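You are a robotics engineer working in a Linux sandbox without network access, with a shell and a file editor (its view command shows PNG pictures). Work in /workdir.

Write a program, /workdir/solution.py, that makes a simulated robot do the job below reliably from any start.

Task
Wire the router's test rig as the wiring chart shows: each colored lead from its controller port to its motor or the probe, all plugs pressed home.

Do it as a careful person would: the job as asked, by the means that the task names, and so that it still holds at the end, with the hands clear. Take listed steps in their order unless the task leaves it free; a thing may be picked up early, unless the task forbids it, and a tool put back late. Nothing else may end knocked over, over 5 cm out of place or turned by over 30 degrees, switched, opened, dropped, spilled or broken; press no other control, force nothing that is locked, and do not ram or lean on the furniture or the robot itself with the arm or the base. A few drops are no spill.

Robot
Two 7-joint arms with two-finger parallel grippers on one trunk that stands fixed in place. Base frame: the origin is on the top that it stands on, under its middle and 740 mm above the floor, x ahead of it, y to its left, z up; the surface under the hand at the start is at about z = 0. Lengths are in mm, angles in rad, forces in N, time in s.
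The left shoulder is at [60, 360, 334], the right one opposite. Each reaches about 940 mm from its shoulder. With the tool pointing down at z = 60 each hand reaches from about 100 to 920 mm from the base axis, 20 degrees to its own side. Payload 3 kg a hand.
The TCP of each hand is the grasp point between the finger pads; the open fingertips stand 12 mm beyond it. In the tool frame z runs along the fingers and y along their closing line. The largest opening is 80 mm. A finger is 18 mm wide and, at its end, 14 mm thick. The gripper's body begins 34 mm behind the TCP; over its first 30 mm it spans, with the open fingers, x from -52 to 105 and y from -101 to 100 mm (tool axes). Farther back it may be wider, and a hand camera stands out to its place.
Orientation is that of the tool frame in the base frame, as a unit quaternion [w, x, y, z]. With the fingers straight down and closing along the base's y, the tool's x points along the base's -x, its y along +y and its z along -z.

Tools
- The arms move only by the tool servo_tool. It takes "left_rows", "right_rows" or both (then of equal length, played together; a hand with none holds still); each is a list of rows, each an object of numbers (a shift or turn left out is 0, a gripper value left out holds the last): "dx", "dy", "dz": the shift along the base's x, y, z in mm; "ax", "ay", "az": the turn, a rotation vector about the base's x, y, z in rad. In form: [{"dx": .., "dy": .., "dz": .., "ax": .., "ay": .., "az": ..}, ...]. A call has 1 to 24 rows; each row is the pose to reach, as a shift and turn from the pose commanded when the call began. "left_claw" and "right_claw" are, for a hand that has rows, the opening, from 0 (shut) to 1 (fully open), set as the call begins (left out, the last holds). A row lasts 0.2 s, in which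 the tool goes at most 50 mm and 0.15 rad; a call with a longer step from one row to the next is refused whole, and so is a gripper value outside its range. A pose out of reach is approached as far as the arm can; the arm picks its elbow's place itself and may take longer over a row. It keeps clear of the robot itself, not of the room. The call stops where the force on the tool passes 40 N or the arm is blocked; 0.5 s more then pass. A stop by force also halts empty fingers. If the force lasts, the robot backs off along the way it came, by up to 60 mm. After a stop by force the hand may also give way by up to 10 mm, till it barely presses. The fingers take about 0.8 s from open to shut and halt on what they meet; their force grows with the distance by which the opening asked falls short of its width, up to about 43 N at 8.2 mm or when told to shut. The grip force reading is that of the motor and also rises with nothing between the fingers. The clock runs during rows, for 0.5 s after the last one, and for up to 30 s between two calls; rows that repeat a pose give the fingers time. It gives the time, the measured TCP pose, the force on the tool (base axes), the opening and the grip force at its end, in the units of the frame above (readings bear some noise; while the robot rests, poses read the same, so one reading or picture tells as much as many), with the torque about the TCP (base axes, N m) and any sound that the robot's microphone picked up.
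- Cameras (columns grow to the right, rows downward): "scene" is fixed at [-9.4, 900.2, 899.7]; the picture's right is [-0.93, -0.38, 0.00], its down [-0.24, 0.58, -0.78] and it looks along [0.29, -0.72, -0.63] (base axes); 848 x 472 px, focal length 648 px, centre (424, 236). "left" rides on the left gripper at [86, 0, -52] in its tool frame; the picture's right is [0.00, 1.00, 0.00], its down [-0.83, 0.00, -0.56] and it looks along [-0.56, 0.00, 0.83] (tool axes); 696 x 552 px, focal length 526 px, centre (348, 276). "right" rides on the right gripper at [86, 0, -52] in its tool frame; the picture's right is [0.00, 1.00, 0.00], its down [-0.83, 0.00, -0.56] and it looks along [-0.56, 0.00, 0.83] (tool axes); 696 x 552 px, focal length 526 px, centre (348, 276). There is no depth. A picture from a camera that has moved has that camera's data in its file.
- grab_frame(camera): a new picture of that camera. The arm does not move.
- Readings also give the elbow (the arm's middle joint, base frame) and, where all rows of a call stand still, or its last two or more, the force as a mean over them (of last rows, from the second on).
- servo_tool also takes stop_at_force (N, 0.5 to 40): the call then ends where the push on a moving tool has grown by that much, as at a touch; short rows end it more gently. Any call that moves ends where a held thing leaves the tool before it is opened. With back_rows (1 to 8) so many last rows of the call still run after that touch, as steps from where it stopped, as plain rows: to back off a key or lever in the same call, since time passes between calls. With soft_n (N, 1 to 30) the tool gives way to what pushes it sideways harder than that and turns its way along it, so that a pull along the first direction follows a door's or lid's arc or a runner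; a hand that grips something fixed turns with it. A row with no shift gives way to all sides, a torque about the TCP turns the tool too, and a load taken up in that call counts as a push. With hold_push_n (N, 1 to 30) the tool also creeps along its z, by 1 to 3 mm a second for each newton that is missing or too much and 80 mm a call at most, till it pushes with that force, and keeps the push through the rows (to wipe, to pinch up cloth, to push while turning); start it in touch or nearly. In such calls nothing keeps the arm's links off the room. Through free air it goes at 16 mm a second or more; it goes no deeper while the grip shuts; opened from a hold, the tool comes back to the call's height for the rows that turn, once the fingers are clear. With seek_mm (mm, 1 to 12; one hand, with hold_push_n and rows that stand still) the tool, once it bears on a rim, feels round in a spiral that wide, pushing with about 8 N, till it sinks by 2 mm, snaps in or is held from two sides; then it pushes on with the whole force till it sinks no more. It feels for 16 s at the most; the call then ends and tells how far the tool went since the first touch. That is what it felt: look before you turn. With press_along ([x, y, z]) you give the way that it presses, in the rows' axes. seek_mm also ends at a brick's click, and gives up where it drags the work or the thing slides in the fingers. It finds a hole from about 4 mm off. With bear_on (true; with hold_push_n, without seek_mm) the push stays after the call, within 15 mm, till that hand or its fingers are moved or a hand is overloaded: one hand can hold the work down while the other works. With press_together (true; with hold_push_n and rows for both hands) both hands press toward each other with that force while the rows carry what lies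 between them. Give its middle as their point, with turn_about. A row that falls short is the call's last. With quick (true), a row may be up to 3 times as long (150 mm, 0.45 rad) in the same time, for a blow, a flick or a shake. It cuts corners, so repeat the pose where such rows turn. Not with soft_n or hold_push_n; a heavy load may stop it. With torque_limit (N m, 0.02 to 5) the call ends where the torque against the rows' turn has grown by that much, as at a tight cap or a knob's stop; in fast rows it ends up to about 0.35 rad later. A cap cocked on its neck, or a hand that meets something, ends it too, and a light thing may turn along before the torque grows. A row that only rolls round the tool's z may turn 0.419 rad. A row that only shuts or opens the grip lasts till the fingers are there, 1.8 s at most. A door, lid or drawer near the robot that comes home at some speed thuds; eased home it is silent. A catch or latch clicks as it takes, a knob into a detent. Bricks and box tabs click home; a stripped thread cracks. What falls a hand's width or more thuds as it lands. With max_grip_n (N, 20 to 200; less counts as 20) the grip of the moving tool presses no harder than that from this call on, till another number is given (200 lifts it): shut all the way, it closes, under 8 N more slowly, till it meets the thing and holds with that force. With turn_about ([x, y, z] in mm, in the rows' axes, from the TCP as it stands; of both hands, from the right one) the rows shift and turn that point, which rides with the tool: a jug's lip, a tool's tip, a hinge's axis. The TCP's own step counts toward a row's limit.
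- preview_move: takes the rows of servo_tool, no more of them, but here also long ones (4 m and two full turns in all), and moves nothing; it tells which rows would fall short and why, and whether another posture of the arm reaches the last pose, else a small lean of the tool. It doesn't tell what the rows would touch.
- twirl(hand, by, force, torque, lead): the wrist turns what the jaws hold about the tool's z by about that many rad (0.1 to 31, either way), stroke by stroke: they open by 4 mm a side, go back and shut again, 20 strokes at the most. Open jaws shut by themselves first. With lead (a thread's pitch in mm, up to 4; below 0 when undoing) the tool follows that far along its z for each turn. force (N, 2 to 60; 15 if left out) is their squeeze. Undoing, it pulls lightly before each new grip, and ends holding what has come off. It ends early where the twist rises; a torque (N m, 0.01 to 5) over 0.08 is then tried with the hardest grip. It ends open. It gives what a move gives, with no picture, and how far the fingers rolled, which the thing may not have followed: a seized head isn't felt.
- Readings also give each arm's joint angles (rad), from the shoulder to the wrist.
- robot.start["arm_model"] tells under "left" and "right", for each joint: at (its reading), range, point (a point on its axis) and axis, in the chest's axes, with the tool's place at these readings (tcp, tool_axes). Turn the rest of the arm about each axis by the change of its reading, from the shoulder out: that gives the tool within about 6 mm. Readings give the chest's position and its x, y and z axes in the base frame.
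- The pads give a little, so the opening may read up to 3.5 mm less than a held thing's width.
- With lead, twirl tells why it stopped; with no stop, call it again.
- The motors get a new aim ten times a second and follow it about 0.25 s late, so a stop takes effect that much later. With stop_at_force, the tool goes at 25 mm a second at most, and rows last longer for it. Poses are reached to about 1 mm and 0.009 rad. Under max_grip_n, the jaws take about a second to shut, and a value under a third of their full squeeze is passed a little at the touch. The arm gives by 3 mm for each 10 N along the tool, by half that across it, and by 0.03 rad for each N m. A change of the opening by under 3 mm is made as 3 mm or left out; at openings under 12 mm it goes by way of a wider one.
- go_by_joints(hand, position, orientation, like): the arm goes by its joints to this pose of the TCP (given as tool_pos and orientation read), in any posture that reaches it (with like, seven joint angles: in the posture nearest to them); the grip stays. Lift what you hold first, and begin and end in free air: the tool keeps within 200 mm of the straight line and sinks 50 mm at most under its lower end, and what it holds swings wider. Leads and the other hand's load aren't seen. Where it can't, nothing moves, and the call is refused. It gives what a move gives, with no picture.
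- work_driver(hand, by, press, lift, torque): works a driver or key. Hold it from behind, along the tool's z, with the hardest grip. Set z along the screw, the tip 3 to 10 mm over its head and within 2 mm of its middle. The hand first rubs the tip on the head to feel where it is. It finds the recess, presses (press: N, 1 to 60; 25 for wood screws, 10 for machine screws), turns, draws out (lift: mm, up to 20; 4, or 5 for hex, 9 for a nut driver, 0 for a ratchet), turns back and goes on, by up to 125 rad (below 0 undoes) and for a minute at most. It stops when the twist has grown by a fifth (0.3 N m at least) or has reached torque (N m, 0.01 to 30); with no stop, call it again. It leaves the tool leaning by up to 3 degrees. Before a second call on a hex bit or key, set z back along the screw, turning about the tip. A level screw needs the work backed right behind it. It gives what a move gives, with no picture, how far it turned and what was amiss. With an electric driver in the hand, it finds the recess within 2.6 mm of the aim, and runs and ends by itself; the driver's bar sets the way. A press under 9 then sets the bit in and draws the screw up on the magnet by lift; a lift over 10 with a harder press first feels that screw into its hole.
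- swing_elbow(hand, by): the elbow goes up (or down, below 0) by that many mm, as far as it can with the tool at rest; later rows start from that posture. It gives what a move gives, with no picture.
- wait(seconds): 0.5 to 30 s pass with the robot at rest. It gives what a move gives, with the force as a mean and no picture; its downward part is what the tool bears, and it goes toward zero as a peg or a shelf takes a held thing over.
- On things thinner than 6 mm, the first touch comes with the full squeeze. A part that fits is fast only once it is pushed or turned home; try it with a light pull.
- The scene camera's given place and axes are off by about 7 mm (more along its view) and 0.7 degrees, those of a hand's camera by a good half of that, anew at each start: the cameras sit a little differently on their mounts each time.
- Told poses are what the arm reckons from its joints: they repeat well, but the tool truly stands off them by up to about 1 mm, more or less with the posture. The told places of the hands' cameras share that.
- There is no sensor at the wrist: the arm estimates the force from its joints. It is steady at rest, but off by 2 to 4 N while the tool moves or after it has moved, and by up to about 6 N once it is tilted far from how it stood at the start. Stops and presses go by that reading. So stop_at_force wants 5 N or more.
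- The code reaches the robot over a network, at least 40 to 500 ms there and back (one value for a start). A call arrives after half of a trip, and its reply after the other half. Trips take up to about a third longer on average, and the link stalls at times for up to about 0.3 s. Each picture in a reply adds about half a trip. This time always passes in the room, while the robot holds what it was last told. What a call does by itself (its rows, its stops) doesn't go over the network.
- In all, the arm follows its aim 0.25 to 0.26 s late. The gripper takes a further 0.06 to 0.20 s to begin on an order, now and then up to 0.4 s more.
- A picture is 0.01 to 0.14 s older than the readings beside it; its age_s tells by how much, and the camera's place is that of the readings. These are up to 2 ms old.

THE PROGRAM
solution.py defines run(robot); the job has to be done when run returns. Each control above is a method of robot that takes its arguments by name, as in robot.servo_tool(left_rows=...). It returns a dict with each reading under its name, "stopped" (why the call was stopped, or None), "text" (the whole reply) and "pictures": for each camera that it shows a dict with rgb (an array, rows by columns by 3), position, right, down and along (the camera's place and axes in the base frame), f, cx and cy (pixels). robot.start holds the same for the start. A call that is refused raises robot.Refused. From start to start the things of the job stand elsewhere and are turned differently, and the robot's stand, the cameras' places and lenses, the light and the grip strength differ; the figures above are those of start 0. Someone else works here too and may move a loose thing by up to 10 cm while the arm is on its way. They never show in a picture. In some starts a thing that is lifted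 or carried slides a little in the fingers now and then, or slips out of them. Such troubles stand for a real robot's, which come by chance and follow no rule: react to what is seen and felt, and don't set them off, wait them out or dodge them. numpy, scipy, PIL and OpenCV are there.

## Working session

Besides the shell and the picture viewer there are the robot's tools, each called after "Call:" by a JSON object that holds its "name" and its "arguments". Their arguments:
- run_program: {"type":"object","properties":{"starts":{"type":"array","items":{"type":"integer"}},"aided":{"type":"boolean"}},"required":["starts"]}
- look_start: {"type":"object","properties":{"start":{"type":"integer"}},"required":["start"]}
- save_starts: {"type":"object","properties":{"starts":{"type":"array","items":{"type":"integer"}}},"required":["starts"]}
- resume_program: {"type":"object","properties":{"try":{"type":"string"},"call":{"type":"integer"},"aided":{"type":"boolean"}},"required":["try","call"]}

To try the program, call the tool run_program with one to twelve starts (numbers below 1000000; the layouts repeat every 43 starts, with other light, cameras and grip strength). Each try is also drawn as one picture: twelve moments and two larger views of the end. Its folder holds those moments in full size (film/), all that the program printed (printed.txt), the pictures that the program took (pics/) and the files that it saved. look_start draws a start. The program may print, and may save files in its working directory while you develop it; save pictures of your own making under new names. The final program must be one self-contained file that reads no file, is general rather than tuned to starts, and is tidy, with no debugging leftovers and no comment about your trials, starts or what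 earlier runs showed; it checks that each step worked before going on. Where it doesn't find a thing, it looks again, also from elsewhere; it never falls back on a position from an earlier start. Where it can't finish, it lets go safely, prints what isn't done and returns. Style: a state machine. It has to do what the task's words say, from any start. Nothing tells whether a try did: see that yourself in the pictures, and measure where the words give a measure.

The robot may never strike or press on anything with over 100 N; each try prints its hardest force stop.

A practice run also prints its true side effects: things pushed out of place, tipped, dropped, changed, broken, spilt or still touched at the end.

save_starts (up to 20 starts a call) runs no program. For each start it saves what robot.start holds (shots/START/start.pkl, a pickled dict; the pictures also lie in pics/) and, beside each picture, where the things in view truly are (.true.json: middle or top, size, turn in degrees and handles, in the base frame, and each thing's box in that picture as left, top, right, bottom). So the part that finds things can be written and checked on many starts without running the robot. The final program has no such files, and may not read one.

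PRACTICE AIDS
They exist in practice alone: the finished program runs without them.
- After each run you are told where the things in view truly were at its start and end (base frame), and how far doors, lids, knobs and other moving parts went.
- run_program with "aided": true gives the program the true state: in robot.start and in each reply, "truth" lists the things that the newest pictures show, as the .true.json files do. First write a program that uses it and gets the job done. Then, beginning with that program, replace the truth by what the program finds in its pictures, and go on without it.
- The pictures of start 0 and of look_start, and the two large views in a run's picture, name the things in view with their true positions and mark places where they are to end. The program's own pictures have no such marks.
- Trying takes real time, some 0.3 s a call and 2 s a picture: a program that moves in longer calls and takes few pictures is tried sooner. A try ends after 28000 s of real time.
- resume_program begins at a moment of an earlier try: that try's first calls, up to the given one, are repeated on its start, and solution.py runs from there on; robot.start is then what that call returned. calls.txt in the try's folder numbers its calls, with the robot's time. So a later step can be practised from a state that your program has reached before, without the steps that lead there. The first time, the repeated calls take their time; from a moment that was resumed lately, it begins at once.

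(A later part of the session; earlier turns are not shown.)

View /workdir/dev/g.png

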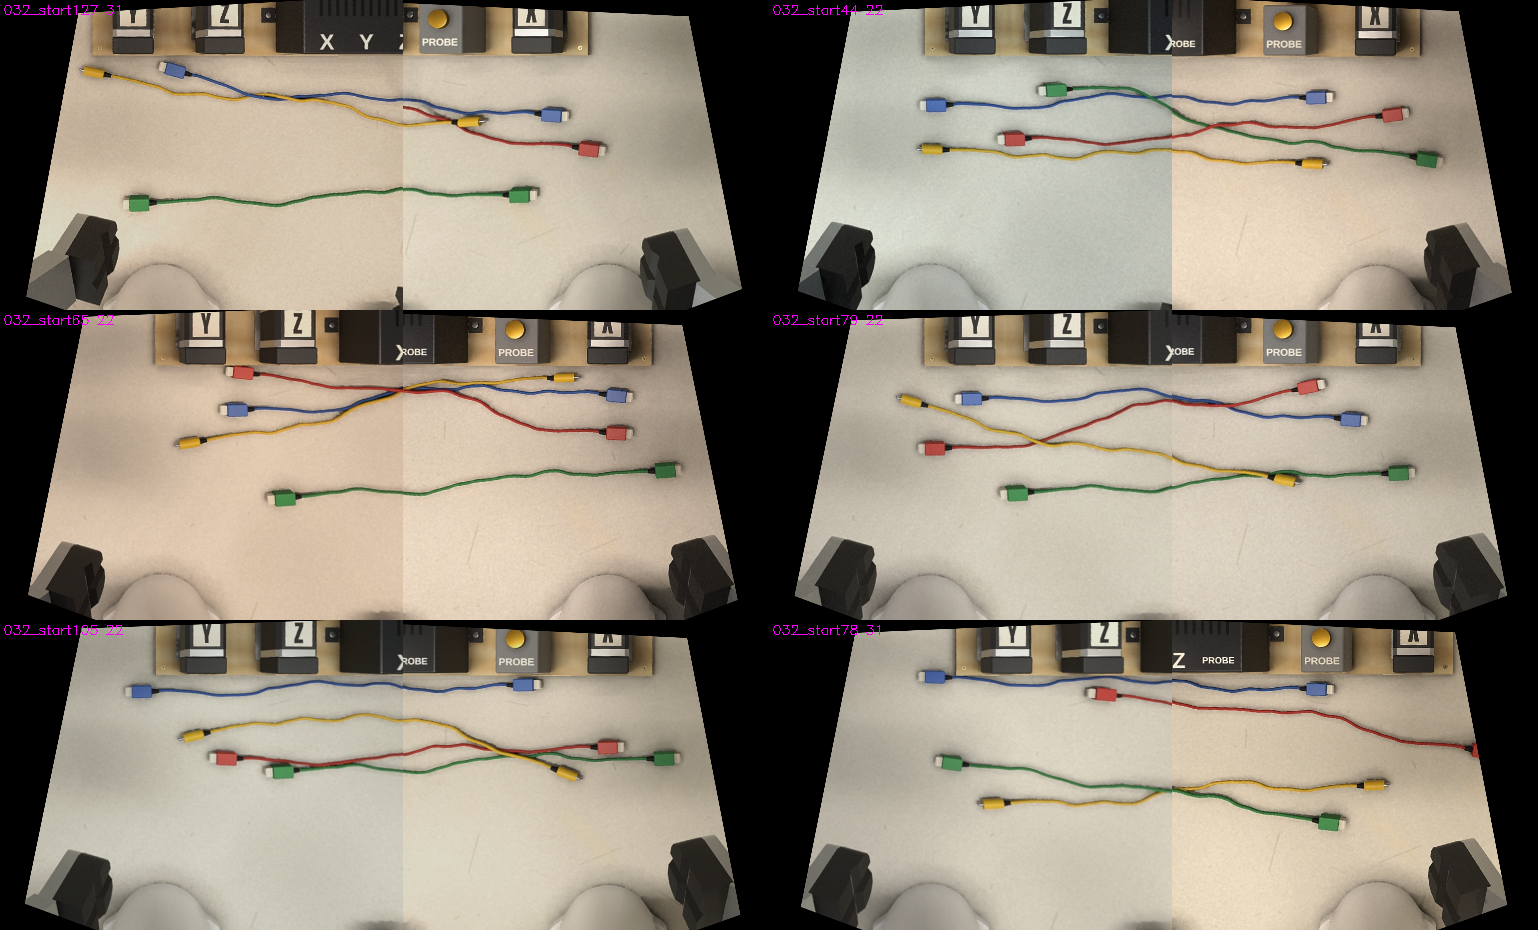

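```bash
cd /workdir; wc -l dev/src/*.py solution.py; cat dev/src/a_head.py dev/src/g_job.py
```

```text
   114 dev/src/a_head.py
    94 dev/src/b_camera.py
   225 dev/src/c_rig.py
   333 dev/src/d_plugs.py
   216 dev/src/e_arm.py
   388 dev/src/f_plan.py
   359 dev/src/g_job.py
  1791 solution.py
  3520 total
"""Wire the router's test rig: each lead from its controller port to its motor or the probe.

Both hand cameras are first calibrated on the sockets' white rims, which also locates the sockets.
Then one plug after the other is found, gripped by its sides, measured in the hand and pressed home.
A plug that lies where the hand has no room for that grip is first moved to a free place.
Lengths are in mm, angles in rad, forces in N; poses are in the base frame.
"""
import copy
import heapq
import itertools
from collections import Counter
from dataclasses import dataclass, field, replace
from enum import Enum, auto
from functools import cache, cached_property, partial

import cv2
import numpy as np
from scipy.ndimage import map_coordinates
from scipy.sparse.csgraph import dijkstra, minimum_spanning_tree
from scipy.spatial import KDTree
from scipy.spatial.transform import Rotation

CHART = {"red": "X", "green": "Y", "blue": "Z", "yellow": "PROBE"}
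# Hue, its tolerance (degrees) and the least saturation of each lead.
TINTS = {"red": (2, 18, 0.33), "green": (138, 35, 0.25), "blue": (222, 22, 0.3), "yellow": (50, 14, 0.47)}
HANDS = {"left": 1, "right": -1}
UP = np.array([0.0, 0.0, 1.0])

# The rig. Depths count from the plane of the sockets.
SOCKET_HEIGHT = 46.0
RIM = np.array([28.9, 21.2])
BOARD_LEDGE, BOARD_HEIGHT, BOARD_DEPTH = 5.0, 14.0, 125.0
CONTROLLER_TOP, DEVICE_TOP = 88.0, 79.0

# The plugs, measured from the middle of the colored body.
BODY = np.array([32.0, 19.7, 15.0])
NOSE_TIP = 26.0
SEATED_DEPTH = 17.0
HOME_DEPTH = NOSE_TIP - SEATED_DEPTH - 2
SEATED_BOXES = np.array([([-37, -12, -9], [0, 12, 9]), ([-60, -4, -8], [0, 4, 4])])
CABLE, LEAD_SPAN = 5.0, 600.0

# How far a fit may shift a plug along its own axes and turn it about them.
FAR_SLACK = np.array([8.0, 8.0, 1.0, 0.05, 0.05, 0.4])
NEAR_SLACK = np.array([8.0, 8.0, 4.0, 0.2, 0.1, 0.4])
HELD_SLACK = np.array([5.0, 1.0, 4.0, 0.03, 0.12, 0.03])
SEATED_SLACK = np.array([6.0, 2.0, 0.3, 0.01, 0.02, 0.03])

# The hands.
PAD_SQUASH = 1.0
CAMERA = np.array([86.0, 0.0, -52.0])
WRIST = 207.0
PINCH_HEIGHT, CARRY_HEIGHT = 13.5, 80.0
CORRIDOR = 380.0


def unit(v):
    return np.asarray(v, float) / np.linalg.norm(v, axis=-1, keepdims=True)


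def turn(axis, angle):
    return cv2.Rodrigues(unit(axis) * angle)[0]


def rotvec(matrix):
    return Rotation.from_matrix(matrix).as_rotvec()


def wrap(angle):
    return (angle + np.pi) % (2 * np.pi) - np.pi


def level(heading):
    return np.stack([np.cos(heading), np.sin(heading), 0 * heading], -1)


def tool_axes(heading, lean):
    """Fingers down, the camera on the side of `heading`, the fingertips leaning that way by `lean`."""
    return turn(UP, heading) @ turn([0, 1, 0], -lean) @ np.diag([1.0, -1.0, -1.0])


def leant(axes, more):
    return axes @ turn([0, 1, 0], more)


def raised(pose, height):
    return np.array([*pose[0][:2], max(pose[0][2], height)]), pose[1]


def best_first(options, weigh):
    """Yield (cost, result) pairs, the cheapest first, weighing no more of the options than that takes.

    `options` are (cost so far, option) pairs. `weigh(option)` gives (further cost, result), or None to rule it out.
    """
    heap = sorted((cost, number, False, option) for number, (cost, option) in enumerate(options))
    while heap:
        cost, number, is_weighed, item = heapq.heappop(heap)
        if is_weighed:
            yield cost, item
        elif outcome := weigh(item):
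            heapq.heappush(heap, (cost + outcome[0], number, True, outcome[1]))


def robust_fit(errors, slack, tolerances, weight=1.0):
    """The change, of about `slack` at most, that brings the bulk of `errors(change)` near zero."""
    change = np.zeros(len(slack))
    for tolerance in tolerances:
        error = errors(change)
        slopes = np.column_stack([errors(change + step) - error for step in np.diag(slack) / 500]) * 500
        weighted = slopes.T * weight / (tolerance ** 2 + error ** 2)
        change -= slack * np.linalg.solve(weighted @ slopes + np.eye(len(slack)), weighted @ error + change / slack)
    return change


# ---------------------------------------------------------------- the job

# Poses from which the rig is looked at: x, y, z, turn and lean, mirrored for the right hand.
RIG_VIEWS = [[(385, 180, 220, 0.0, 0.1), (430, 270, 135, 0.0, 0.1), (420, 230, 135, 0.7, 0.0),
              (420, 200, 135, -0.7, 0.0), (490, 230, 170, 0.0, -0.25), (430, 170, 200, -0.5, 0.0)],
             [(420, 400, 180, 0.0, 0.1), (430, 380, 135, 0.5, 0.0), (430, 340, 135, -0.5, 0.0)],
             [(400, 490, 220, 0.0, 0.1), (370, 300, 230, 0.0, 0.2), (370, 150, 260, 0.0, 0.2),
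              (440, 150, 150, 0.5, 0.0)]]
# Poses from which the table is searched, in the same form.
SEARCH_VIEWS = [(400, 170, 260, 0.0, 0.25), (410, 500, 300, 0.0, 0.25), (400, 300, 280, 0.0, 0.6)]
MOST_ROUNDS = 50


class State(Enum):
    LOCATE_RIG = auto()
    SURVEY = auto()
    SEARCH = auto()
    RESEAT = auto()
    PLAN = auto()
    INSPECT = auto()
    WITHDRAW = auto()
    GRASP = auto()
    CARRY = auto()
    MEASURE = auto()
    INSERT = auto()
    PRESS = auto()
    SET_DOWN = auto()
    DRAG = auto()
    HAUL = auto()
    RELEASE = auto()
    GIVE_UP = auto()
    DONE = auto()


AFTER_REFUSAL = {State.CARRY: State.SET_DOWN, State.MEASURE: State.SET_DOWN, State.INSERT: State.SET_DOWN,
                 State.INSPECT: State.RELEASE, State.GRASP: State.RELEASE, State.PRESS: State.RELEASE,
                 State.SET_DOWN: State.RELEASE, State.DRAG: State.RELEASE, State.HAUL: State.RELEASE,
                 State.GIVE_UP: State.DONE}


class Job:
    """The state machine. Each state is a method that returns the next state."""

    def __init__(self, robot):
        self.robot = robot
        self.arms = [Arm(robot, hand) for hand in HANDS]
        self.rig = self.planner = self.views = self.scene = None
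        self.chosen = self.socket = self.held = self.goal = None
        self.rounds = self.pushes = 0

    def step(self, state):
        try:
            return getattr(self, state.name.lower())()
        except self.robot.Refused as refusal:
            print(f"A call was refused in the state {state.name}: {refusal}")
            return AFTER_REFUSAL.get(state, State.GIVE_UP)

    @property
    def arm(self):
        return self.chosen.arm

    def failure(self, then=State.RELEASE):
        self.planner.tried.append(self.chosen)
        return then

    def move_both(self, x, y, z, heading, lean):
        return move_together(self.robot, [(arm, (np.array([x, y * arm.side, z], float),
                                                 tool_axes(heading * arm.side, lean))) for arm in self.arms])

    def go_home(self):
        """Bring both arms home, first the one that has worked."""
        return all([arm.go_home() for arm in sorted(self.arms, key=lambda arm: arm.is_at(arm.aside, 10, 0.1))])

    def make_room(self):
        """Take both arms aside, so that either can work on the other's half."""
        move_together(self.robot, [(arm, arm.aside) for arm in self.arms])

    def locate_rig(self):
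        self.move_both(420, 230, max(340, *(arm.position[2] for arm in self.arms)), np.pi, 0)
        rims = []
        for poses in RIG_VIEWS:
            for x, y, z, swing, lean in poses:
                self.move_both(x, y, z, np.pi + swing, -lean)
                rims += [rim for arm in self.arms for rim in find_rims(arm.hand, arm.look())]
            self.rig = Rig(rims) if len(rims) > 12 else None
            if self.rig and self.rig.complete:
                break
        else:
            self.rig = None
        self.move_both(430, 300, 330, np.pi / 2, 0)
        move_together(self.robot, [(arm, arm.home) for arm in self.arms])
        if not self.rig:
            return State.GIVE_UP
        for arm in self.arms:
            arm.rig = self.rig
        self.planner = Planner(self.arms, self.rig)
        return State.SURVEY

    def survey(self):
        """See from above which plugs are home and where the others lie."""
        if not self.go_home():
            return State.GIVE_UP
        self.views = [arm.look() for arm in self.arms]
        for socket in self.rig.sockets:
            if socket.filled:
                self.check(socket)
        self.scene = Scene(self.views, self.rig, FAR_SLACK)
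        self.socket = next((s for s in self.rig.sockets if s.filled and s.loose and s.reseats < 3), None)
        if self.socket:
            return State.RESEAT
        if all(socket.filled for socket in self.rig.sockets):
            return State.GIVE_UP if any(socket.loose for socket in self.rig.sockets) else State.DONE
        return State.SEARCH if self.scene.missing else State.PLAN

    def check(self, socket):
        """See whether the socket's plug has come out, wholly or by a little."""
        seated = self.rig.seated(socket)
        views = {arm.hand: view for arm, view in zip(self.arms, self.views) if view.shows(seated.body, 4).all()}
        socket.filled = all(color_share(view, seated) > 0.4 and color_share(view, seated, view.any_color) > 0.6
                            for view in views.values())
        depths = {hand: depth for hand, view in views.items() if (depth := depth_in_socket(view, seated)) is not None}
        backed_out = [socket.depths.setdefault(hand, depth) - depth for hand, depth in depths.items()]
        socket.loose |= min(backed_out, default=0) > 2

    def search(self):
        """Look from other places, for plugs that were not seen or for a place to take hold of."""
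        missing = self.scene.missing
        for pose in SEARCH_VIEWS:
            self.move_both(*pose)
            self.views += [arm.look() for arm in self.arms]
            self.scene = Scene(self.views, self.rig, FAR_SLACK)
            if missing and not self.scene.missing:
                break
        move_together(self.robot, [(arm, arm.home) for arm in self.arms])
        return State.PLAN if self.go_home() else State.GIVE_UP

    def reseat(self):
        """Go to a plug that sticks loosely in its socket, to take it and press it home."""
        seated = self.rig.seated(self.socket)
        grasps, _ = self.planner.inserting_grasps(seated.moved([-5, 0, 0, 0, 0, 0]), self.socket, np.zeros((0, 3)))
        self.socket.reseats += 1
        if not grasps:
            return State.SURVEY
        self.make_room()
        self.chosen = replace(min(grasps, key=lambda grasp: grasp.cost), plug=seated)
        above = raised(self.chosen.pose, CARRY_HEIGHT + 15)
        arrived = self.arm.travel([self.arm.gate(above), above], opening=self.chosen.opening)
        return State.GRASP if arrived else self.failure()

    def plan(self):
        """Choose the best grasp with which the arm can go all the way."""
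        self.rounds += 1
        if self.rounds > MOST_ROUNDS:
            return State.GIVE_UP
        self.make_room()
        for self.chosen, self.socket, goals in itertools.islice(self.planner.choices(self.scene), 40):
            if self.rehearse(goals):
                return State.INSPECT
        return State.SEARCH if len(self.views) == len(self.arms) else State.GIVE_UP

    def rehearse(self, goals):
        """Find a goal for the chosen grasp such that the arm can get to the one and on to the other."""
        grasp, arm, lookout = self.chosen, self.arm, self.planner.lookout(self.chosen)
        ways = ([*arm.route([arm.aim, arm.gate(lookout), lookout], least), grasp.lifted, grasp.pose] for least in SPANS)
        way = next(filter(arm.can_follow, ways), None)
        for _, self.goal in itertools.islice(goals, 0, 12, 4) if way else []:
            onward = [[]] if grasp.hold is Hold.CABLE else [
                arm.route([grasp.lifted, raised(self.goal, CARRY_HEIGHT)], least) for least in SPANS]
            if any(arm.can_follow([*way, *route, self.goal]) for route in onward):
                return True
        return False

    def inspect(self):
        """Look at the chosen place from close by, and settle the grasp on what lies there now."""
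        grasp, arm, lookout = self.chosen, self.arm, self.planner.lookout(self.chosen)
        if not arm.travel([arm.gate(lookout), lookout], opening=grasp.opening):
            return self.failure()
        view, color = arm.look(), grasp.plug.color
        self.scene.refine(view, grasp.pose[0])
        grasps = self.planner.like(self.scene, grasp, self.socket)
        if not grasps:
            is_there = any(np.linalg.norm(plug.centre - grasp.plug.centre) < 30 for plug in self.scene.of(color))
            return State.WITHDRAW if is_there else self.failure()
        self.chosen = grasp = min(grasps, key=lambda g: g.cost)
        if grasp.hold is Hold.CABLE:
            grasp.pose = raised((on_cable(view, color, grasp.pose[0]) - 2 * UP, grasp.pose[1]), PINCH_HEIGHT)
        return State.GRASP

    def withdraw(self):
        """The closer look speaks against the grasp: plan anew with what it showed."""
        return self.failure(State.PLAN) if self.arm.go_home() else State.GIVE_UP

    def grasp(self):
        grasp, arm = self.chosen, self.arm
        position, axes = grasp.pose
        if not (arm.move([raised(grasp.pose, arm.position[2])], stride=25)
                and arm.move([(position + 16 * UP, axes)], stride=5, stop_at_force=12)):
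            return self.failure()
        arm.touch_down(grasp.pose)
        if arm.position[2] > position[2] + 4.5:
            return self.failure()
        grasp.pose = arm.aim = arm.position, arm.axes
        arm.grip(0)
        self.socket.filled &= arm.width > 2 * CABLE
        if not self.holding():
            return self.failure()
        self.held, self.pushes = grasp.held, 0
        if self.planner.insertion(grasp, self.socket):
            return State.PRESS if self.socket.filled else State.CARRY
        self.planner.tried.append(grasp)
        if grasp.hold is not Hold.CABLE:
            return State.SET_DOWN
        return State.HAUL if self.planner.needs_hauling(grasp.plug) else State.DRAG

    def holding(self):
        less, more = {Hold.SIDES: (2.2, 2.2), Hold.ENDS: (2.2, 5.5), Hold.CABLE: (3.0, 2.0)}[self.chosen.hold]
        return -less < self.arm.width - self.chosen.width < more

    def before_socket(self, gap):
        """The tool's pose with the held plug's nose this far in front of its socket."""
        position, axes = tool_pose(self.held, self.rig.seated(self.socket))
        return position - (gap + NOSE_TIP - SEATED_DEPTH) * self.rig.axes[:, 0], axes

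    def carry(self):
        arm = self.arm
        arrived = (arm.move([self.chosen.lifted], stride=30)
                   and arm.travel([raised(self.before_socket(25), CARRY_HEIGHT)], stride=30))
        if not self.holding():
            return self.failure()
        return State.MEASURE if arrived else self.failure(State.SET_DOWN)

    def measure(self):
        """See whether the plug has slid in the fingers, and if so how it lies in them now."""
        arm = self.arm
        arm.move([self.before_socket(25)], stride=15)
        if not self.holding():
            return self.failure()
        view, expected = arm.look(), self.held.carried_to(arm.position, arm.axes)
        seen = fit_held(view, expected)
        near_end = [np.sign(self.held.axes[0, 0]) * BODY[0] / 2, 0, 0]
        shift = np.linalg.norm(seen.place(near_end) - expected.place(near_end))
        if seen.score < 0.5:
            if color_share(view, expected) < 0.7:
                return self.failure(State.SET_DOWN)
        elif self.pushes or shift > 3 or abs(seen.pitch - expected.pitch) > 0.09:
            self.held = seen.seen_from(arm.position, arm.axes)
        home = self.before_socket(SEATED_DEPTH - NOSE_TIP)
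        has_room = self.rig.clearance(hand_points(home, arm.width)) > 0 and arm.ease(home) > -10
        return State.INSERT if has_room else State.SET_DOWN

    def nose_depth(self):
        return self.rig.local(self.arm.position + self.arm.axes @ self.held.place([NOSE_TIP, 0, 0]))[0]

    def clicked(self):
        return "snap" in self.arm.reply.get("heard", "")

    def levelled(self):
        """The tool's pose turned about the socket so as to level a plug that has gone in at a slant."""
        drop = self.arm.position[2] - self.before_socket(0)[0][2]
        swing = turn(self.rig.axes[:, 1], np.clip(-drop / NOSE_TIP, -0.14, 0.14))
        return self.socket.point + swing @ (self.arm.aim[0] - self.socket.point), swing @ self.arm.aim[1]

    def insert(self):
        """Feel the nose into the socket and push."""
        arm = self.arm
        arm.move([self.before_socket(8)], stride=20)
        arm.aim = arm.position, arm.axes
        arm.move([self.before_socket(1)], stride=2.5, stop_at_force=9)
        arm.servo([arm.aim] * 2, hold_push_n=24, seek_mm=5, press_along=self.rig.axes[:, 0].tolist())
        return State.PRESS

    def press(self):
        """Press on till the plug has clicked or stands a light pull; else back off for another try."""
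        arm, socket, inward = self.arm, self.socket, self.rig.axes[:, 0]
        self.pushes += 1
        if not self.clicked() and self.nose_depth() > 0.5 and self.holding():
            arm.servo([self.levelled()] * 6, hold_push_n=20, press_along=inward.tolist())
        if not self.clicked() and 0.5 < self.nose_depth() < HOME_DEPTH and self.holding():
            arm.servo([arm.aim] * 2, hold_push_n=30, seek_mm=3, press_along=inward.tolist())
        socket.filled, socket.loose = self.clicked() or self.stands_pull(), False
        socket.depths.clear()
        if socket.filled:
            return State.RELEASE
        arm.aim = arm.position, arm.axes
        arm.shift(-(self.nose_depth() + 20) * inward, stride=8)
        if not self.holding():
            socket.filled = socket.loose = True
            return self.failure()
        return State.MEASURE if self.pushes < 2 else self.failure(State.SET_DOWN)

    def stands_pull(self):
        """Whether the plug is deep in and stays there under a light pull. If so, it is pushed home again."""
        arm, inward = self.arm, self.rig.axes[:, 0]
        if self.nose_depth() > HOME_DEPTH:
            arm.shift(-4 * inward, stride=1, stop_at_force=8)
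        if self.nose_depth() <= HOME_DEPTH or not self.holding():
            return False
        arm.servo([arm.aim] * 4, hold_push_n=18, press_along=inward.tolist())
        return True

    def set_down(self):
        arm = self.arm
        if self.rig.local(arm.position)[0] > -70 and arm.position[2] > 40:
            arm.shift(-35 * self.rig.axes[:, 0], stride=15)
        arm.move([raised(arm.aim, CARRY_HEIGHT - 10)], stride=25)
        poses = itertools.islice(self.planner.resting_poses(self.scene, self.chosen, self.held, self.socket), 0, 24, 3)
        pose = next((p for _, p in poses if arm.can_follow([raised(p, CARRY_HEIGHT - 10), p])), self.chosen.pose)
        if self.holding() and arm.travel([raised(pose, CARRY_HEIGHT - 10)], stride=25):
            arm.move([(pose[0] + 10 * UP, pose[1])], stride=20)
        if self.holding():
            arm.touch_down((np.array([*arm.position[:2], pose[0][2]]), arm.axes))
        return State.RELEASE

    def drag(self):
        """Draw the cable along and slacken it. It is let go high up, as it could spring up and catch on a finger."""
        arm = self.arm
        lifted = raised(arm.aim, 40)
        arm.move([lifted, raised((self.goal[0], arm.axes), lifted[0][2])], stride=5, stop_at_force=8)
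        arm.aim = arm.position, arm.axes
        slacken = 15 * unit((self.chosen.pose[0] - arm.position) * [1, 1, 0] + 1e-6)
        arm.move([raised((arm.position + slacken, arm.axes), 56)], stride=5, stop_at_force=8)
        return State.RELEASE

    def haul(self):
        """Lift the lead till its far plug hangs free, and lay it out in front of the rig on the way back."""
        arm = self.arm
        start, axes = self.chosen.pose
        arm.move([raised(arm.aim, 150), (self.goal[0], axes)], stride=5, stop_at_force=12)
        arm.aim = arm.position, arm.axes
        arm.move([raised((start, axes), 70)], stride=15)
        arm.move([raised((start, axes), 20)], stride=5, stop_at_force=8)
        return State.RELEASE

    def release(self):
        arm = self.arm
        if arm.width < self.chosen.opening - 3:
            arm.aim = arm.position, arm.axes
            arm.grip(self.chosen.opening)
        if self.socket.filled:
            arm.shift(25 * UP - 20 * self.rig.axes[:, 0], stride=11)
        return State.SURVEY

    def give_up(self):
        if not self.rig:
            print("Not done: the rig's sockets were not all found, so no lead is plugged in.")
            return State.DONE
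        self.go_home()
        for socket in self.rig.sockets:
            if not socket.filled:
                print(f"Not done: the {socket.color} lead is not plugged into {socket.name}.")
            elif socket.loose:
                print(f"Not done: the {socket.color} plug may not be home in {socket.name}.")
        return State.DONE


def run(robot):
    job, state = Job(robot), State.LOCATE_RIG
    while state is not State.DONE:
        state = job.step(state)
```

```bash
cd /workdir; cat dev/src/f_plan.py
```

```text
# ---------------------------------------------------------------- planning

class Hold(Enum):
    SIDES = auto()
    ENDS = auto()
    CABLE = auto()


@dataclass
class Grasp:
    """A way to take a lead. `plug` is the plug as it will lie once the fingers have shut on it.

    `roll` is the way (1 or -1) in which a plug on edge is to be rolled about its length, or else 0.
    """
    hold: Hold
    arm: Arm
    plug: Plug
    pose: tuple
    opening: float
    width: float
    cost: float
    roll: int = 0

    @property
    def lean(self):
        return np.arcsin(self.pose[1][2, 0])

    @property
    def lifted(self):
        return raised(self.pose, CARRY_HEIGHT)

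    @property
    def held(self):
        """The plug in the tool's frame: the fingers draw it to their middle."""
        held = self.plug.seen_from(*self.pose)
        return replace(held, centre=held.centre * [1, 0, 1])

    def is_like(self, other):
        return ((self.hold, self.arm, self.roll) == (other.hold, other.arm, other.roll)
                and np.trace(self.pose[1] @ other.pose[1].T) > 1 + 2 * np.cos(0.7))


def tool_pose(held, plug):
    """Where the tool is when the plug that it holds as `held` lies as `plug`."""
    axes = plug.axes @ held.axes.T
    return plug.centre - axes @ held.centre, axes


def crowding(pose, opening, width, obstacles):
    """About how many square cm of other things lie where the fingertips come down and shut."""
    position, axes = pose
    tip = position + 12.5 * axes[:, 2]
    along, across = np.abs((obstacles - tip)[:, :2] @ unit(axes[:2, :2].T).T).T
    under = (along < 11) & (across > width / 2 - 2) & (across < opening / 2 + 17)
    return 0.06 * np.sum(under & (obstacles[:, 2] > tip[2] - 1.5))


def varied(grasps):
    """The grasps, the cheapest first, without those that differ little from a cheaper one."""
    kept = []
    for grasp in sorted(grasps, key=lambda g: g.cost):
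        if not any(grasp.is_like(other) and np.linalg.norm(grasp.pose[0] - other.pose[0]) < 45 for other in kept):
            kept.append(grasp)
    return kept


class Planner:
    """Weighs the ways to take each loose plug, and the places to put one down."""

    def __init__(self, arms, rig):
        self.arms, self.rig = arms, rig
        self.tried = []

    def price(self, grasp, obstacles):
        """Add what speaks against the grasp to its cost; returns whether it can be done at all."""
        arm, poses = grasp.arm, (grasp.pose, grasp.lifted)
        if min(map(arm.ease, poses)) < 0 or self.rig.clearance(hand_points(grasp.pose, grasp.opening)) < 2.5:
            return False
        grasp.cost += (max(map(arm.strain, poses)) + np.linalg.norm(grasp.pose[0] - arm.shoulder) / 150
                       + np.interp(crowding(grasp.pose, grasp.opening, grasp.width, obstacles),
                                   [0, 0.25, 0.7, 5], [0, 12, 65, 110]))
        alike = [old for old in self.tried if old.hold is grasp.hold and old.plug.color == grasp.plug.color]
        repeats = sum(old.arm is arm and np.linalg.norm((old.pose[0] - grasp.pose[0])[:2]) < 35 for old in alike)
        grasp.cost += 3 * len(alike) + 22 * repeats ** 1.7
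        return True

    def side_grasps(self, plug, obstacles):
        """Fingers on the plug's sides, the camera over its nose or its tail: the grip that can press it home."""
        grasps = []
        centre = np.array([*plug.centre[:2], max(plug.centre[2], plug.height / 2)])
        pitch = np.clip(plug.pitch, -0.25, 0.15) if centre[2] > plug.height / 2 + 1.5 else 0.0
        gripped = replace(plug, centre=centre, axes=turn(UP, plug.heading) @ turn([0, 1, 0], pitch))
        for arm, back, high in itertools.product(self.arms, (0, 1), (0, 1)):
            axes = turn(UP, plug.heading) @ turn([0, 1, 0], pitch - 0.2) @ tool_axes(back * np.pi, 0)
            pose = gripped.place([-3, 0, 8.5 + 3.5 * high]), axes
            grasps.append(Grasp(Hold.SIDES, arm, gripped, pose, plug.width + 12, plug.width - PAD_SQUASH,
                                3 * back + high * (12 if plug.is_round else 6)))
        return [grasp for grasp in grasps if self.price(grasp, obstacles)]

    def end_grasps(self, plug, obstacles, ways):
        """Fingers on the body's two ends, over nose and tail: the hand then lies along the rig and fits beside it.

        Each of the `ways` is the hand's lean, its skew to the plug, how far it is set back, and their cost.
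        """
        grasps = []
        centre = np.array([*plug.centre[:2], max(plug.centre[2], plug.height / 2)])
        for arm, side, (lean, skew, back, cost) in itertools.product(self.arms, (-1, 1), ways):
            gripped = replace(plug, centre=centre, axes=turn(UP, plug.heading + skew))
            axes = tool_axes(gripped.heading + side * np.pi / 2, lean)
            depth = 10.5 + max(6.0, np.max((gripped.nose - centre) @ axes[:, 2]))
            grasps.append(Grasp(Hold.ENDS, arm, gripped, (centre - axes @ [back, 0, depth], axes), 41.0,
                                BODY[0] - PAD_SQUASH, 30 + cost + 30 * plug.covered))
        return [grasp for grasp in grasps if self.price(grasp, obstacles)]

    def moving_grasps(self, plug, obstacles):
        """End grasps that move the plug as it lies. A round one slips out of a grip that is much askew."""
        skews = {0: 0, 0.14: 15} if plug.is_round else {0: 0, 0.15: 6, 0.3: 12}
        stances = [(0.28, 3, 0), (0.13, 3, 0), (0.28, 6, 10), (0.5, 3, 12), (0.7, 3, 25)]
        return self.end_grasps(plug, obstacles, [(lean, skew, back, cost + skews[abs(skew)])
                                                 for lean, back, cost in stances
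                                                 for skew in {*skews, *np.negative(list(skews))}])

    def rolling_grasps(self, plug, obstacles):
        """End grasps with the hand leant far over, so that leaning it the other way lays a plug on edge flat."""
        grasps = self.end_grasps(plug, obstacles, [(-0.55, 0, 3, 0), (0.82, 0, 3, 0)])
        for grasp in grasps:
            grasp.roll = int(np.sign(-grasp.lean * grasp.pose[1][:, 1] @ plug.axes[:, 0]))
            grasp.cost += 30 * sum(old.roll == grasp.roll and old.plug.color == plug.color for old in self.tried)
        return grasps

    def cable_grasps(self, scene, plug, points, costs):
        """Fingers on the plug's cable, at any of the points that lies on the table."""
        obstacles = np.vstack([scene.obstacles(plug, but_cable=True), plug.place(FOOTPRINT)])
        grasps = []
        for point, cost in zip(points, costs):
            strand = scene.cable_at(plug.color, point)
            if strand and all(np.linalg.norm(point - socket.point) > 150 for socket in self.rig.plugged(plug.color)):
                for arm, way in itertools.product(self.arms, (0, np.pi)):
                    pose = np.array([*strand[0][:2], PINCH_HEIGHT]), tool_axes(strand[1] + way, 0)
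                    grasps.append(Grasp(Hold.CABLE, arm, plug, pose, 22.0, CABLE - PAD_SQUASH, cost))
        return [grasp for grasp in grasps if self.price(grasp, obstacles)]

    def socket_for(self, scene, plug):
        """The free socket on the same side as this end of the lead."""
        rest = [other.centre for other in scene.of(plug.color) if other is not plug] or scene.cables[plug.color]
        way = np.sign(plug.centre[1] - np.mean(rest, axis=0)[1]) if len(rest) else np.sign(plug.heading)
        return max(self.rig.free(plug.color), key=lambda socket: way * socket.point[1])

    def insertion(self, grasp, socket):
        """The tool's pose that seats the plug so gripped, or None if the grip or the arm does not allow it."""
        if grasp.hold is not Hold.SIDES or grasp.plug.on_edge:
            return None
        pose = tool_pose(grasp.held, self.rig.seated(socket))
        return pose if grasp.arm.ease(pose) > 0 and abs(grasp.arm.swing(grasp.pose, pose)) < 3.5 else None

    def inserting_grasps(self, plug, socket, obstacles):
        """The side grasps, those that can seat the plug apart from those that can only move it."""
        seating, moving = [], []
        for grasp in self.side_grasps(plug, obstacles):
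            pose = self.insertion(grasp, socket)
            grasp.cost += grasp.arm.strain(pose) / 2 if pose else 32
            (seating if pose else moving).append(grasp)
        return seating, moving

    def plug_grasps(self, plug, socket, obstacles):
        """All ways to take the plug itself."""
        grasps = [*itertools.chain(*self.inserting_grasps(plug, socket, obstacles)), *self.moving_grasps(plug, obstacles)]
        for grasp in grasps:
            grasp.cost += 35 * plug.on_edge
        return grasps + (self.rolling_grasps(plug, obstacles) if plug.on_edge else [])

    def drag_grasps(self, scene, plug):
        points, lengths = scene.along_cable(plug.color, plug.place([-30, 0, 0]))
        some = np.flatnonzero((lengths > 20) & (lengths < 340))[::6]
        return self.cable_grasps(scene, plug, points[some], 70 + 35 * plug.on_edge + lengths[some] / 12)

    def fetch_grasps(self, scene, plug):
        """Ways to bring a plug that is out of sight into the open, by its cable."""
        points, lengths = scene.from_known_end(plug.color)
        if self.needs_hauling(plug):
            some = np.flatnonzero((lengths > 15) & (lengths < 160))[::6]
            return self.cable_grasps(scene, plug, points[some], 10 + lengths[some] / 12)
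        some = np.flatnonzero(lengths > lengths.max() - 250)[::6]
        return self.cable_grasps(scene, plug, points[some], 70 + (lengths.max() - lengths[some]) / 12)

    def needs_hauling(self, plug):
        """Whether this is an unseen plug behind the rig, whose lead is free to be lifted as a whole."""
        return plug.score == 0 and self.rig.local(plug.centre)[0] > 0 and not self.rig.plugged(plug.color)

    def exposure(self, point):
        """From 0 to 1, how likely a plug at that point is to be buried under the loops before the controller."""
        return np.interp(abs(point[1] - self.rig.controller[1]), [100, 250], [1, 0])

    def hooking(self, scene, plug, socket, post):
        """What it costs to take the plug to its socket while its cable runs under the one that hangs from `post`.

        Taken past that cable it hooks round it, and even beside it it must curl tightly.
        """
        points = self.rig.local(scene.cables[plug.color]) - self.rig.local(post.point)
        under = np.interp(-points[np.abs(points[:, 1]) < 15, 0].max(initial=-LEAD_SPAN), [130, 260], [1, 0])
        start, end = self.rig.local([plug.centre, socket.point])[:, 1] - self.rig.local(post.point)[1]
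        if start * end > 0:
            return 40 * under * (abs(end) < 70 and not plug.is_round)
        return under * (10 if not socket.on_controller else 35 if plug.is_round and post.on_controller else 100)

    def pinning(self, scene, plug, other):
        """What it costs that lifting the plug would throw aside the other one, whose cable lies across its own."""
        crossings = [point for color, point in scene.crossings[plug.color] if color == other.color]
        points, lengths = scene.along_cable(plug.color, plug.place([-30, 0, 0]))
        costs = [0]
        for crossing in crossings:
            along = lengths[np.linalg.norm(points - crossing, axis=1) < 25].min(initial=LEAD_SPAN)
            lifted = 3 if self.needs_hauling(plug) else np.interp(along, [130, 330], [1, 0])
            costs.append(80 * lifted * np.interp(np.linalg.norm(other.centre - crossing), [180, 380], [1, 0]))
        return max(costs)

    def harm(self, scene, plug, socket, other, its_socket):
        """What it costs to plug in one end while the other is still loose.

        Its cable may bury another lead's plug. A curl in it may stand its own flat plug on edge.
        """
        if other.color != plug.color:
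            x, y, _ = self.rig.local(other.centre) - self.rig.local(socket.point)
            burying = 100 * np.interp(abs(y), [60, 130], [1, 0]) * np.interp(-x, [180, 280], [1, 0])
            return burying + self.hooking(scene, other, its_socket, socket) + self.pinning(scene, plug, other)
        if self.needs_hauling(other):
            return 1000
        if not socket.on_controller:
            return 30 + self.towing(scene, plug, socket.point, LEAD_SPAN - 100)
        posts = [post for post in self.rig.sockets if post.filled and post.on_controller and not plug.is_round]
        return 0.6 * sum(self.hooking(scene, plug, socket, post) for post in posts)

    def haste(self, scene, ends):
        """For each (plug, socket), how much more harm the best order of work does if it has to begin with that one."""
        @cache
        def first(i, rest):
            return harms[i, list(rest)].sum() + min((first(j, rest - {j}) for j in rest), default=0)

        harms = np.array([[0 if end is other else self.harm(scene, *end, *other) for other in ends] for end in ends])
        totals = [first(i, frozenset(range(len(ends))) - {i}) for i in range(len(ends))]
        return [total - min(totals) for total in totals]

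    def choices(self, scene):
        """Grasps, each with the socket that its plug is meant for and the tool's goals, the best first."""
        def weigh(option):
            goals = self.goals(scene, *option)
            best = next(goals, None)
            return best and (0.7 * max(0, best[0] - 25), (*option, itertools.chain([best], goals)))

        unseen = [scene.unseen_plug(color) for color in scene.missing if len(scene.cables[color])]
        ends = [(plug, self.socket_for(scene, plug)) for plug in scene.plugs + unseen]
        options = []
        for (plug, socket), haste in zip(ends, self.haste(scene, ends)):
            if plug in unseen:
                grasps = self.fetch_grasps(scene, plug)
            else:
                grasps = self.plug_grasps(plug, socket, scene.obstacles(plug)) + self.drag_grasps(scene, plug)
            options += [(grasp.cost + haste, (grasp, socket)) for grasp in varied(grasps)]
        return (choice for _, choice in best_first(options, weigh))

    def like(self, scene, grasp, socket):
        """The grasps that differ little from this one, as things lie in the scene."""
        if grasp.hold is Hold.CABLE:
            points = scene.cables[grasp.plug.color]
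            offsets = np.linalg.norm((points - grasp.pose[0])[:, :2], axis=1)
            some = np.flatnonzero(offsets < 32)[::3]
            grasps = self.cable_grasps(scene, grasp.plug, points[some], 55 + offsets[some] / 2)
        else:
            grasps = [g for plug in scene.of(grasp.plug.color) if np.linalg.norm(plug.centre - grasp.plug.centre) < 30
                      for g in self.plug_grasps(plug, socket, scene.obstacles(plug))]
        return [g for g in grasps if g.is_like(grasp) and g.cost < grasp.cost + 28]

    def lookout(self, grasp):
        """The pose over a grasp from which the camera sees what is to be gripped, past the rig's edge."""
        axes = leant(grasp.pose[1], np.clip(grasp.lean, 0, 0.28) - grasp.lean)
        position = np.array([*grasp.pose[0][:2], CARRY_HEIGHT + 5])
        wanted = grasp.pose[0][None] if grasp.hold is Hold.CABLE else grasp.plug.body
        for _ in range(8):
            if not self.rig.hides(position + axes @ CAMERA + 20 * self.rig.axes[:, 0], wanted).any():
                break
            position = position - 12 * self.rig.axes[:, 0]
        return position, axes

    def place_cost(self, plug, socket, obstacles):
        """How hard the next step would be if a plug lay like this: to insert it, or to roll it flat."""
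        grasps = self.rolling_grasps(plug, obstacles) if plug.on_edge else self.inserting_grasps(plug, socket, obstacles)[0]
        offsets = np.abs((obstacles - plug.centre)[:, :2] @ plug.axes[:2, :2])
        crowd = np.exp(-np.maximum(offsets - [30, 14], 0).max(1) / 8) * obstacles[:, 2] / CABLE
        return min((grasp.cost for grasp in grasps), default=200) + 4 * np.sqrt(crowd.sum())

    def towing(self, scene, plug, point, length):
        """What it costs to take the lead to `point`, holding it `length` from its other end.

        If that end is plugged in, the cable must stay slack. If it is loose, it should not be drawn to the middle.
        """
        cost = sum(2 * max(0, np.linalg.norm(point - end) + 110 - length) for end in self.rig.tethers(plug.color))
        for other in scene.of(plug.color):
            if np.linalg.norm(other.centre - plug.centre) > 30 and np.linalg.norm(other.centre - point) > length:
                towed = point + length * unit(other.centre - point)
                cost += 130 * max(0, self.exposure(towed) - self.exposure(other.centre))
        return cost

    def laying_pose(self, grasp, held, target):
        """The tool's pose that lays the held plug on the table where `target` is, and what that costs."""
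        if grasp.roll:
            changes = [(-np.sign(grasp.lean) * (1.4 - less), 100 * less) for less in (0, 0.13, 0.26)]
        else:
            changes = [(-less, 15 * less) for less in ((0, 0.17, 0.32) if grasp.hold is Hold.ENDS else (0,))]
        for change, cost in changes:
            axes = leant(tool_pose(held, target)[1], change)
            plug = held.carried_to(np.zeros(3), axes)
            pose = np.array([*(target.centre - plug.centre)[:2], -plug.body[:, 2].min()]), axes
            if (min(grasp.arm.ease(pose), grasp.arm.ease(raised(pose, 70))) > 3
                    and abs(grasp.arm.swing(grasp.pose, pose)) < np.pi
                    and self.rig.clearance(hand_points(pose, grasp.opening)) > 5):
                return pose, cost + grasp.arm.strain(raised(pose, 70))
        return None, 0

    def resting_poses(self, scene, grasp, held, socket):
        """Poses that lay the held plug down in a free place and in line with its springy cable, with their costs."""
        def weigh(point):
            heading = np.arctan2(*(point - anchor)[1::-1])
            pose, cost = self.laying_pose(grasp, held, lying(plug.color, point, heading))
            back = point + 8 * unit(plug.centre - point + 1e-6)
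            sprung = (lying(plug.color, back, heading + swing, plug.on_edge and not grasp.roll) for swing in (-0.25, 0.25))
            return pose and (cost + np.mean([self.place_cost(lain, socket, obstacles) for lain in sprung]), pose)

        plug = grasp.plug
        obstacles = scene.obstacles(plug, but_cable=True)
        points, lengths = scene.along_cable(plug.color, plug.place([-30, 0, 0]))
        anchor = points[np.argmin(np.abs(lengths - 170))] if lengths.max(initial=0) > 100 else plug.place([-200, 0, 0])
        options = []
        for x, dy in itertools.product(np.arange(-232, -99, 12), np.arange(-200, 201, 25)):
            point = np.array([self.rig.origin[0] + x, plug.centre[1] + dy, BODY[2] / 2])
            pushed = np.linalg.norm(plug.centre - anchor) - np.linalg.norm(point - anchor)
            options.append((np.linalg.norm(point - plug.centre) / 20 + abs(x + 150) / 10 + max(0, pushed) / 3
                            + self.towing(scene, plug, point, LEAD_SPAN), point))
        return best_first(options, weigh)

    def drag_goals(self, scene, grasp, socket):
        """Poses to take the held cable to, so that the plug that trails behind is easy to grip, with their costs."""
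        def weigh(goal):
            way = np.linspace(start + 10 * UP, goal, 16)
            if any(grasp.arm.ease((point + 25 * UP, axes)) < 0
                   or self.rig.clearance(hand_points((point, axes), grasp.opening)) < 2 for point in way[::-3]):
                return None
            end = plug.centre[:2]
            for point in way[:, :2]:
                end = point + min(trail, np.linalg.norm(end - point)) * unit(end - point)
            target = lying(plug.color, end, np.arctan2(*(end - goal[:2])[::-1]), plug.on_edge)
            cost = (np.mean([self.place_cost(target.moved([lag, 0, 0, 0, 0, 0]), socket, obstacles) for lag in (0, 30)])
                    + 100 * (np.linalg.norm(target.centre - plug.centre) < 40)
                    + 2 * max(0, self.rig.local(target.centre)[0] + 30)
                    + 200 * self.rig.under_cables(way[2:]).any())
            return cost, (goal, axes)

        plug, (start, axes) = grasp.plug, grasp.pose
        obstacles = scene.obstacles(plug, but_cable=True)
        trail = np.linalg.norm((plug.centre - start)[:2])
        leash = LEAD_SPAN - trail
        for tether in self.rig.tethers(plug.color):
            points, lengths = scene.along_cable(plug.color, tether)
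            offsets = np.linalg.norm((points - start)[:, :2], axis=1)
            leash = min(leash, 90 + lengths[offsets < 20].max(initial=np.linalg.norm(start - tether) + 30))
        goals = [np.array([self.rig.origin[0] + x, start[1] + dy, 20.0])
                 for x, dy in itertools.product(np.arange(-255, -94, 32), np.arange(-360, 361, 30))]
        return best_first([(np.linalg.norm(goal - start) / 15 + self.towing(scene, plug, goal, leash), goal)
                           for goal in goals], weigh)

    def hauling_goals(self, grasp):
        """Poses from which the held lead hangs free, over the place where its far end is to lie, with their costs."""
        (_, y, _), axes = grasp.pose
        way = np.sign(self.rig.controller[1] - y)
        for span in range(480, 200, -20):
            pose = np.array([self.rig.origin[0] - 140, y + way * span, LEAD_SPAN + 20]), axes
            if grasp.arm.ease(pose) > 20:
                yield (480 - span) / 5, pose

    def goals(self, scene, grasp, socket):
        """Where the tool may go with what it grips, and what that costs, the best first."""
        if self.needs_hauling(grasp.plug):
            return self.hauling_goals(grasp)
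        if grasp.hold is Hold.CABLE:
            return self.drag_goals(scene, grasp, socket)
        pose = self.insertion(grasp, socket)
        return iter([(0, pose)]) if pose else self.resting_poses(scene, grasp, grasp.held, socket)
```

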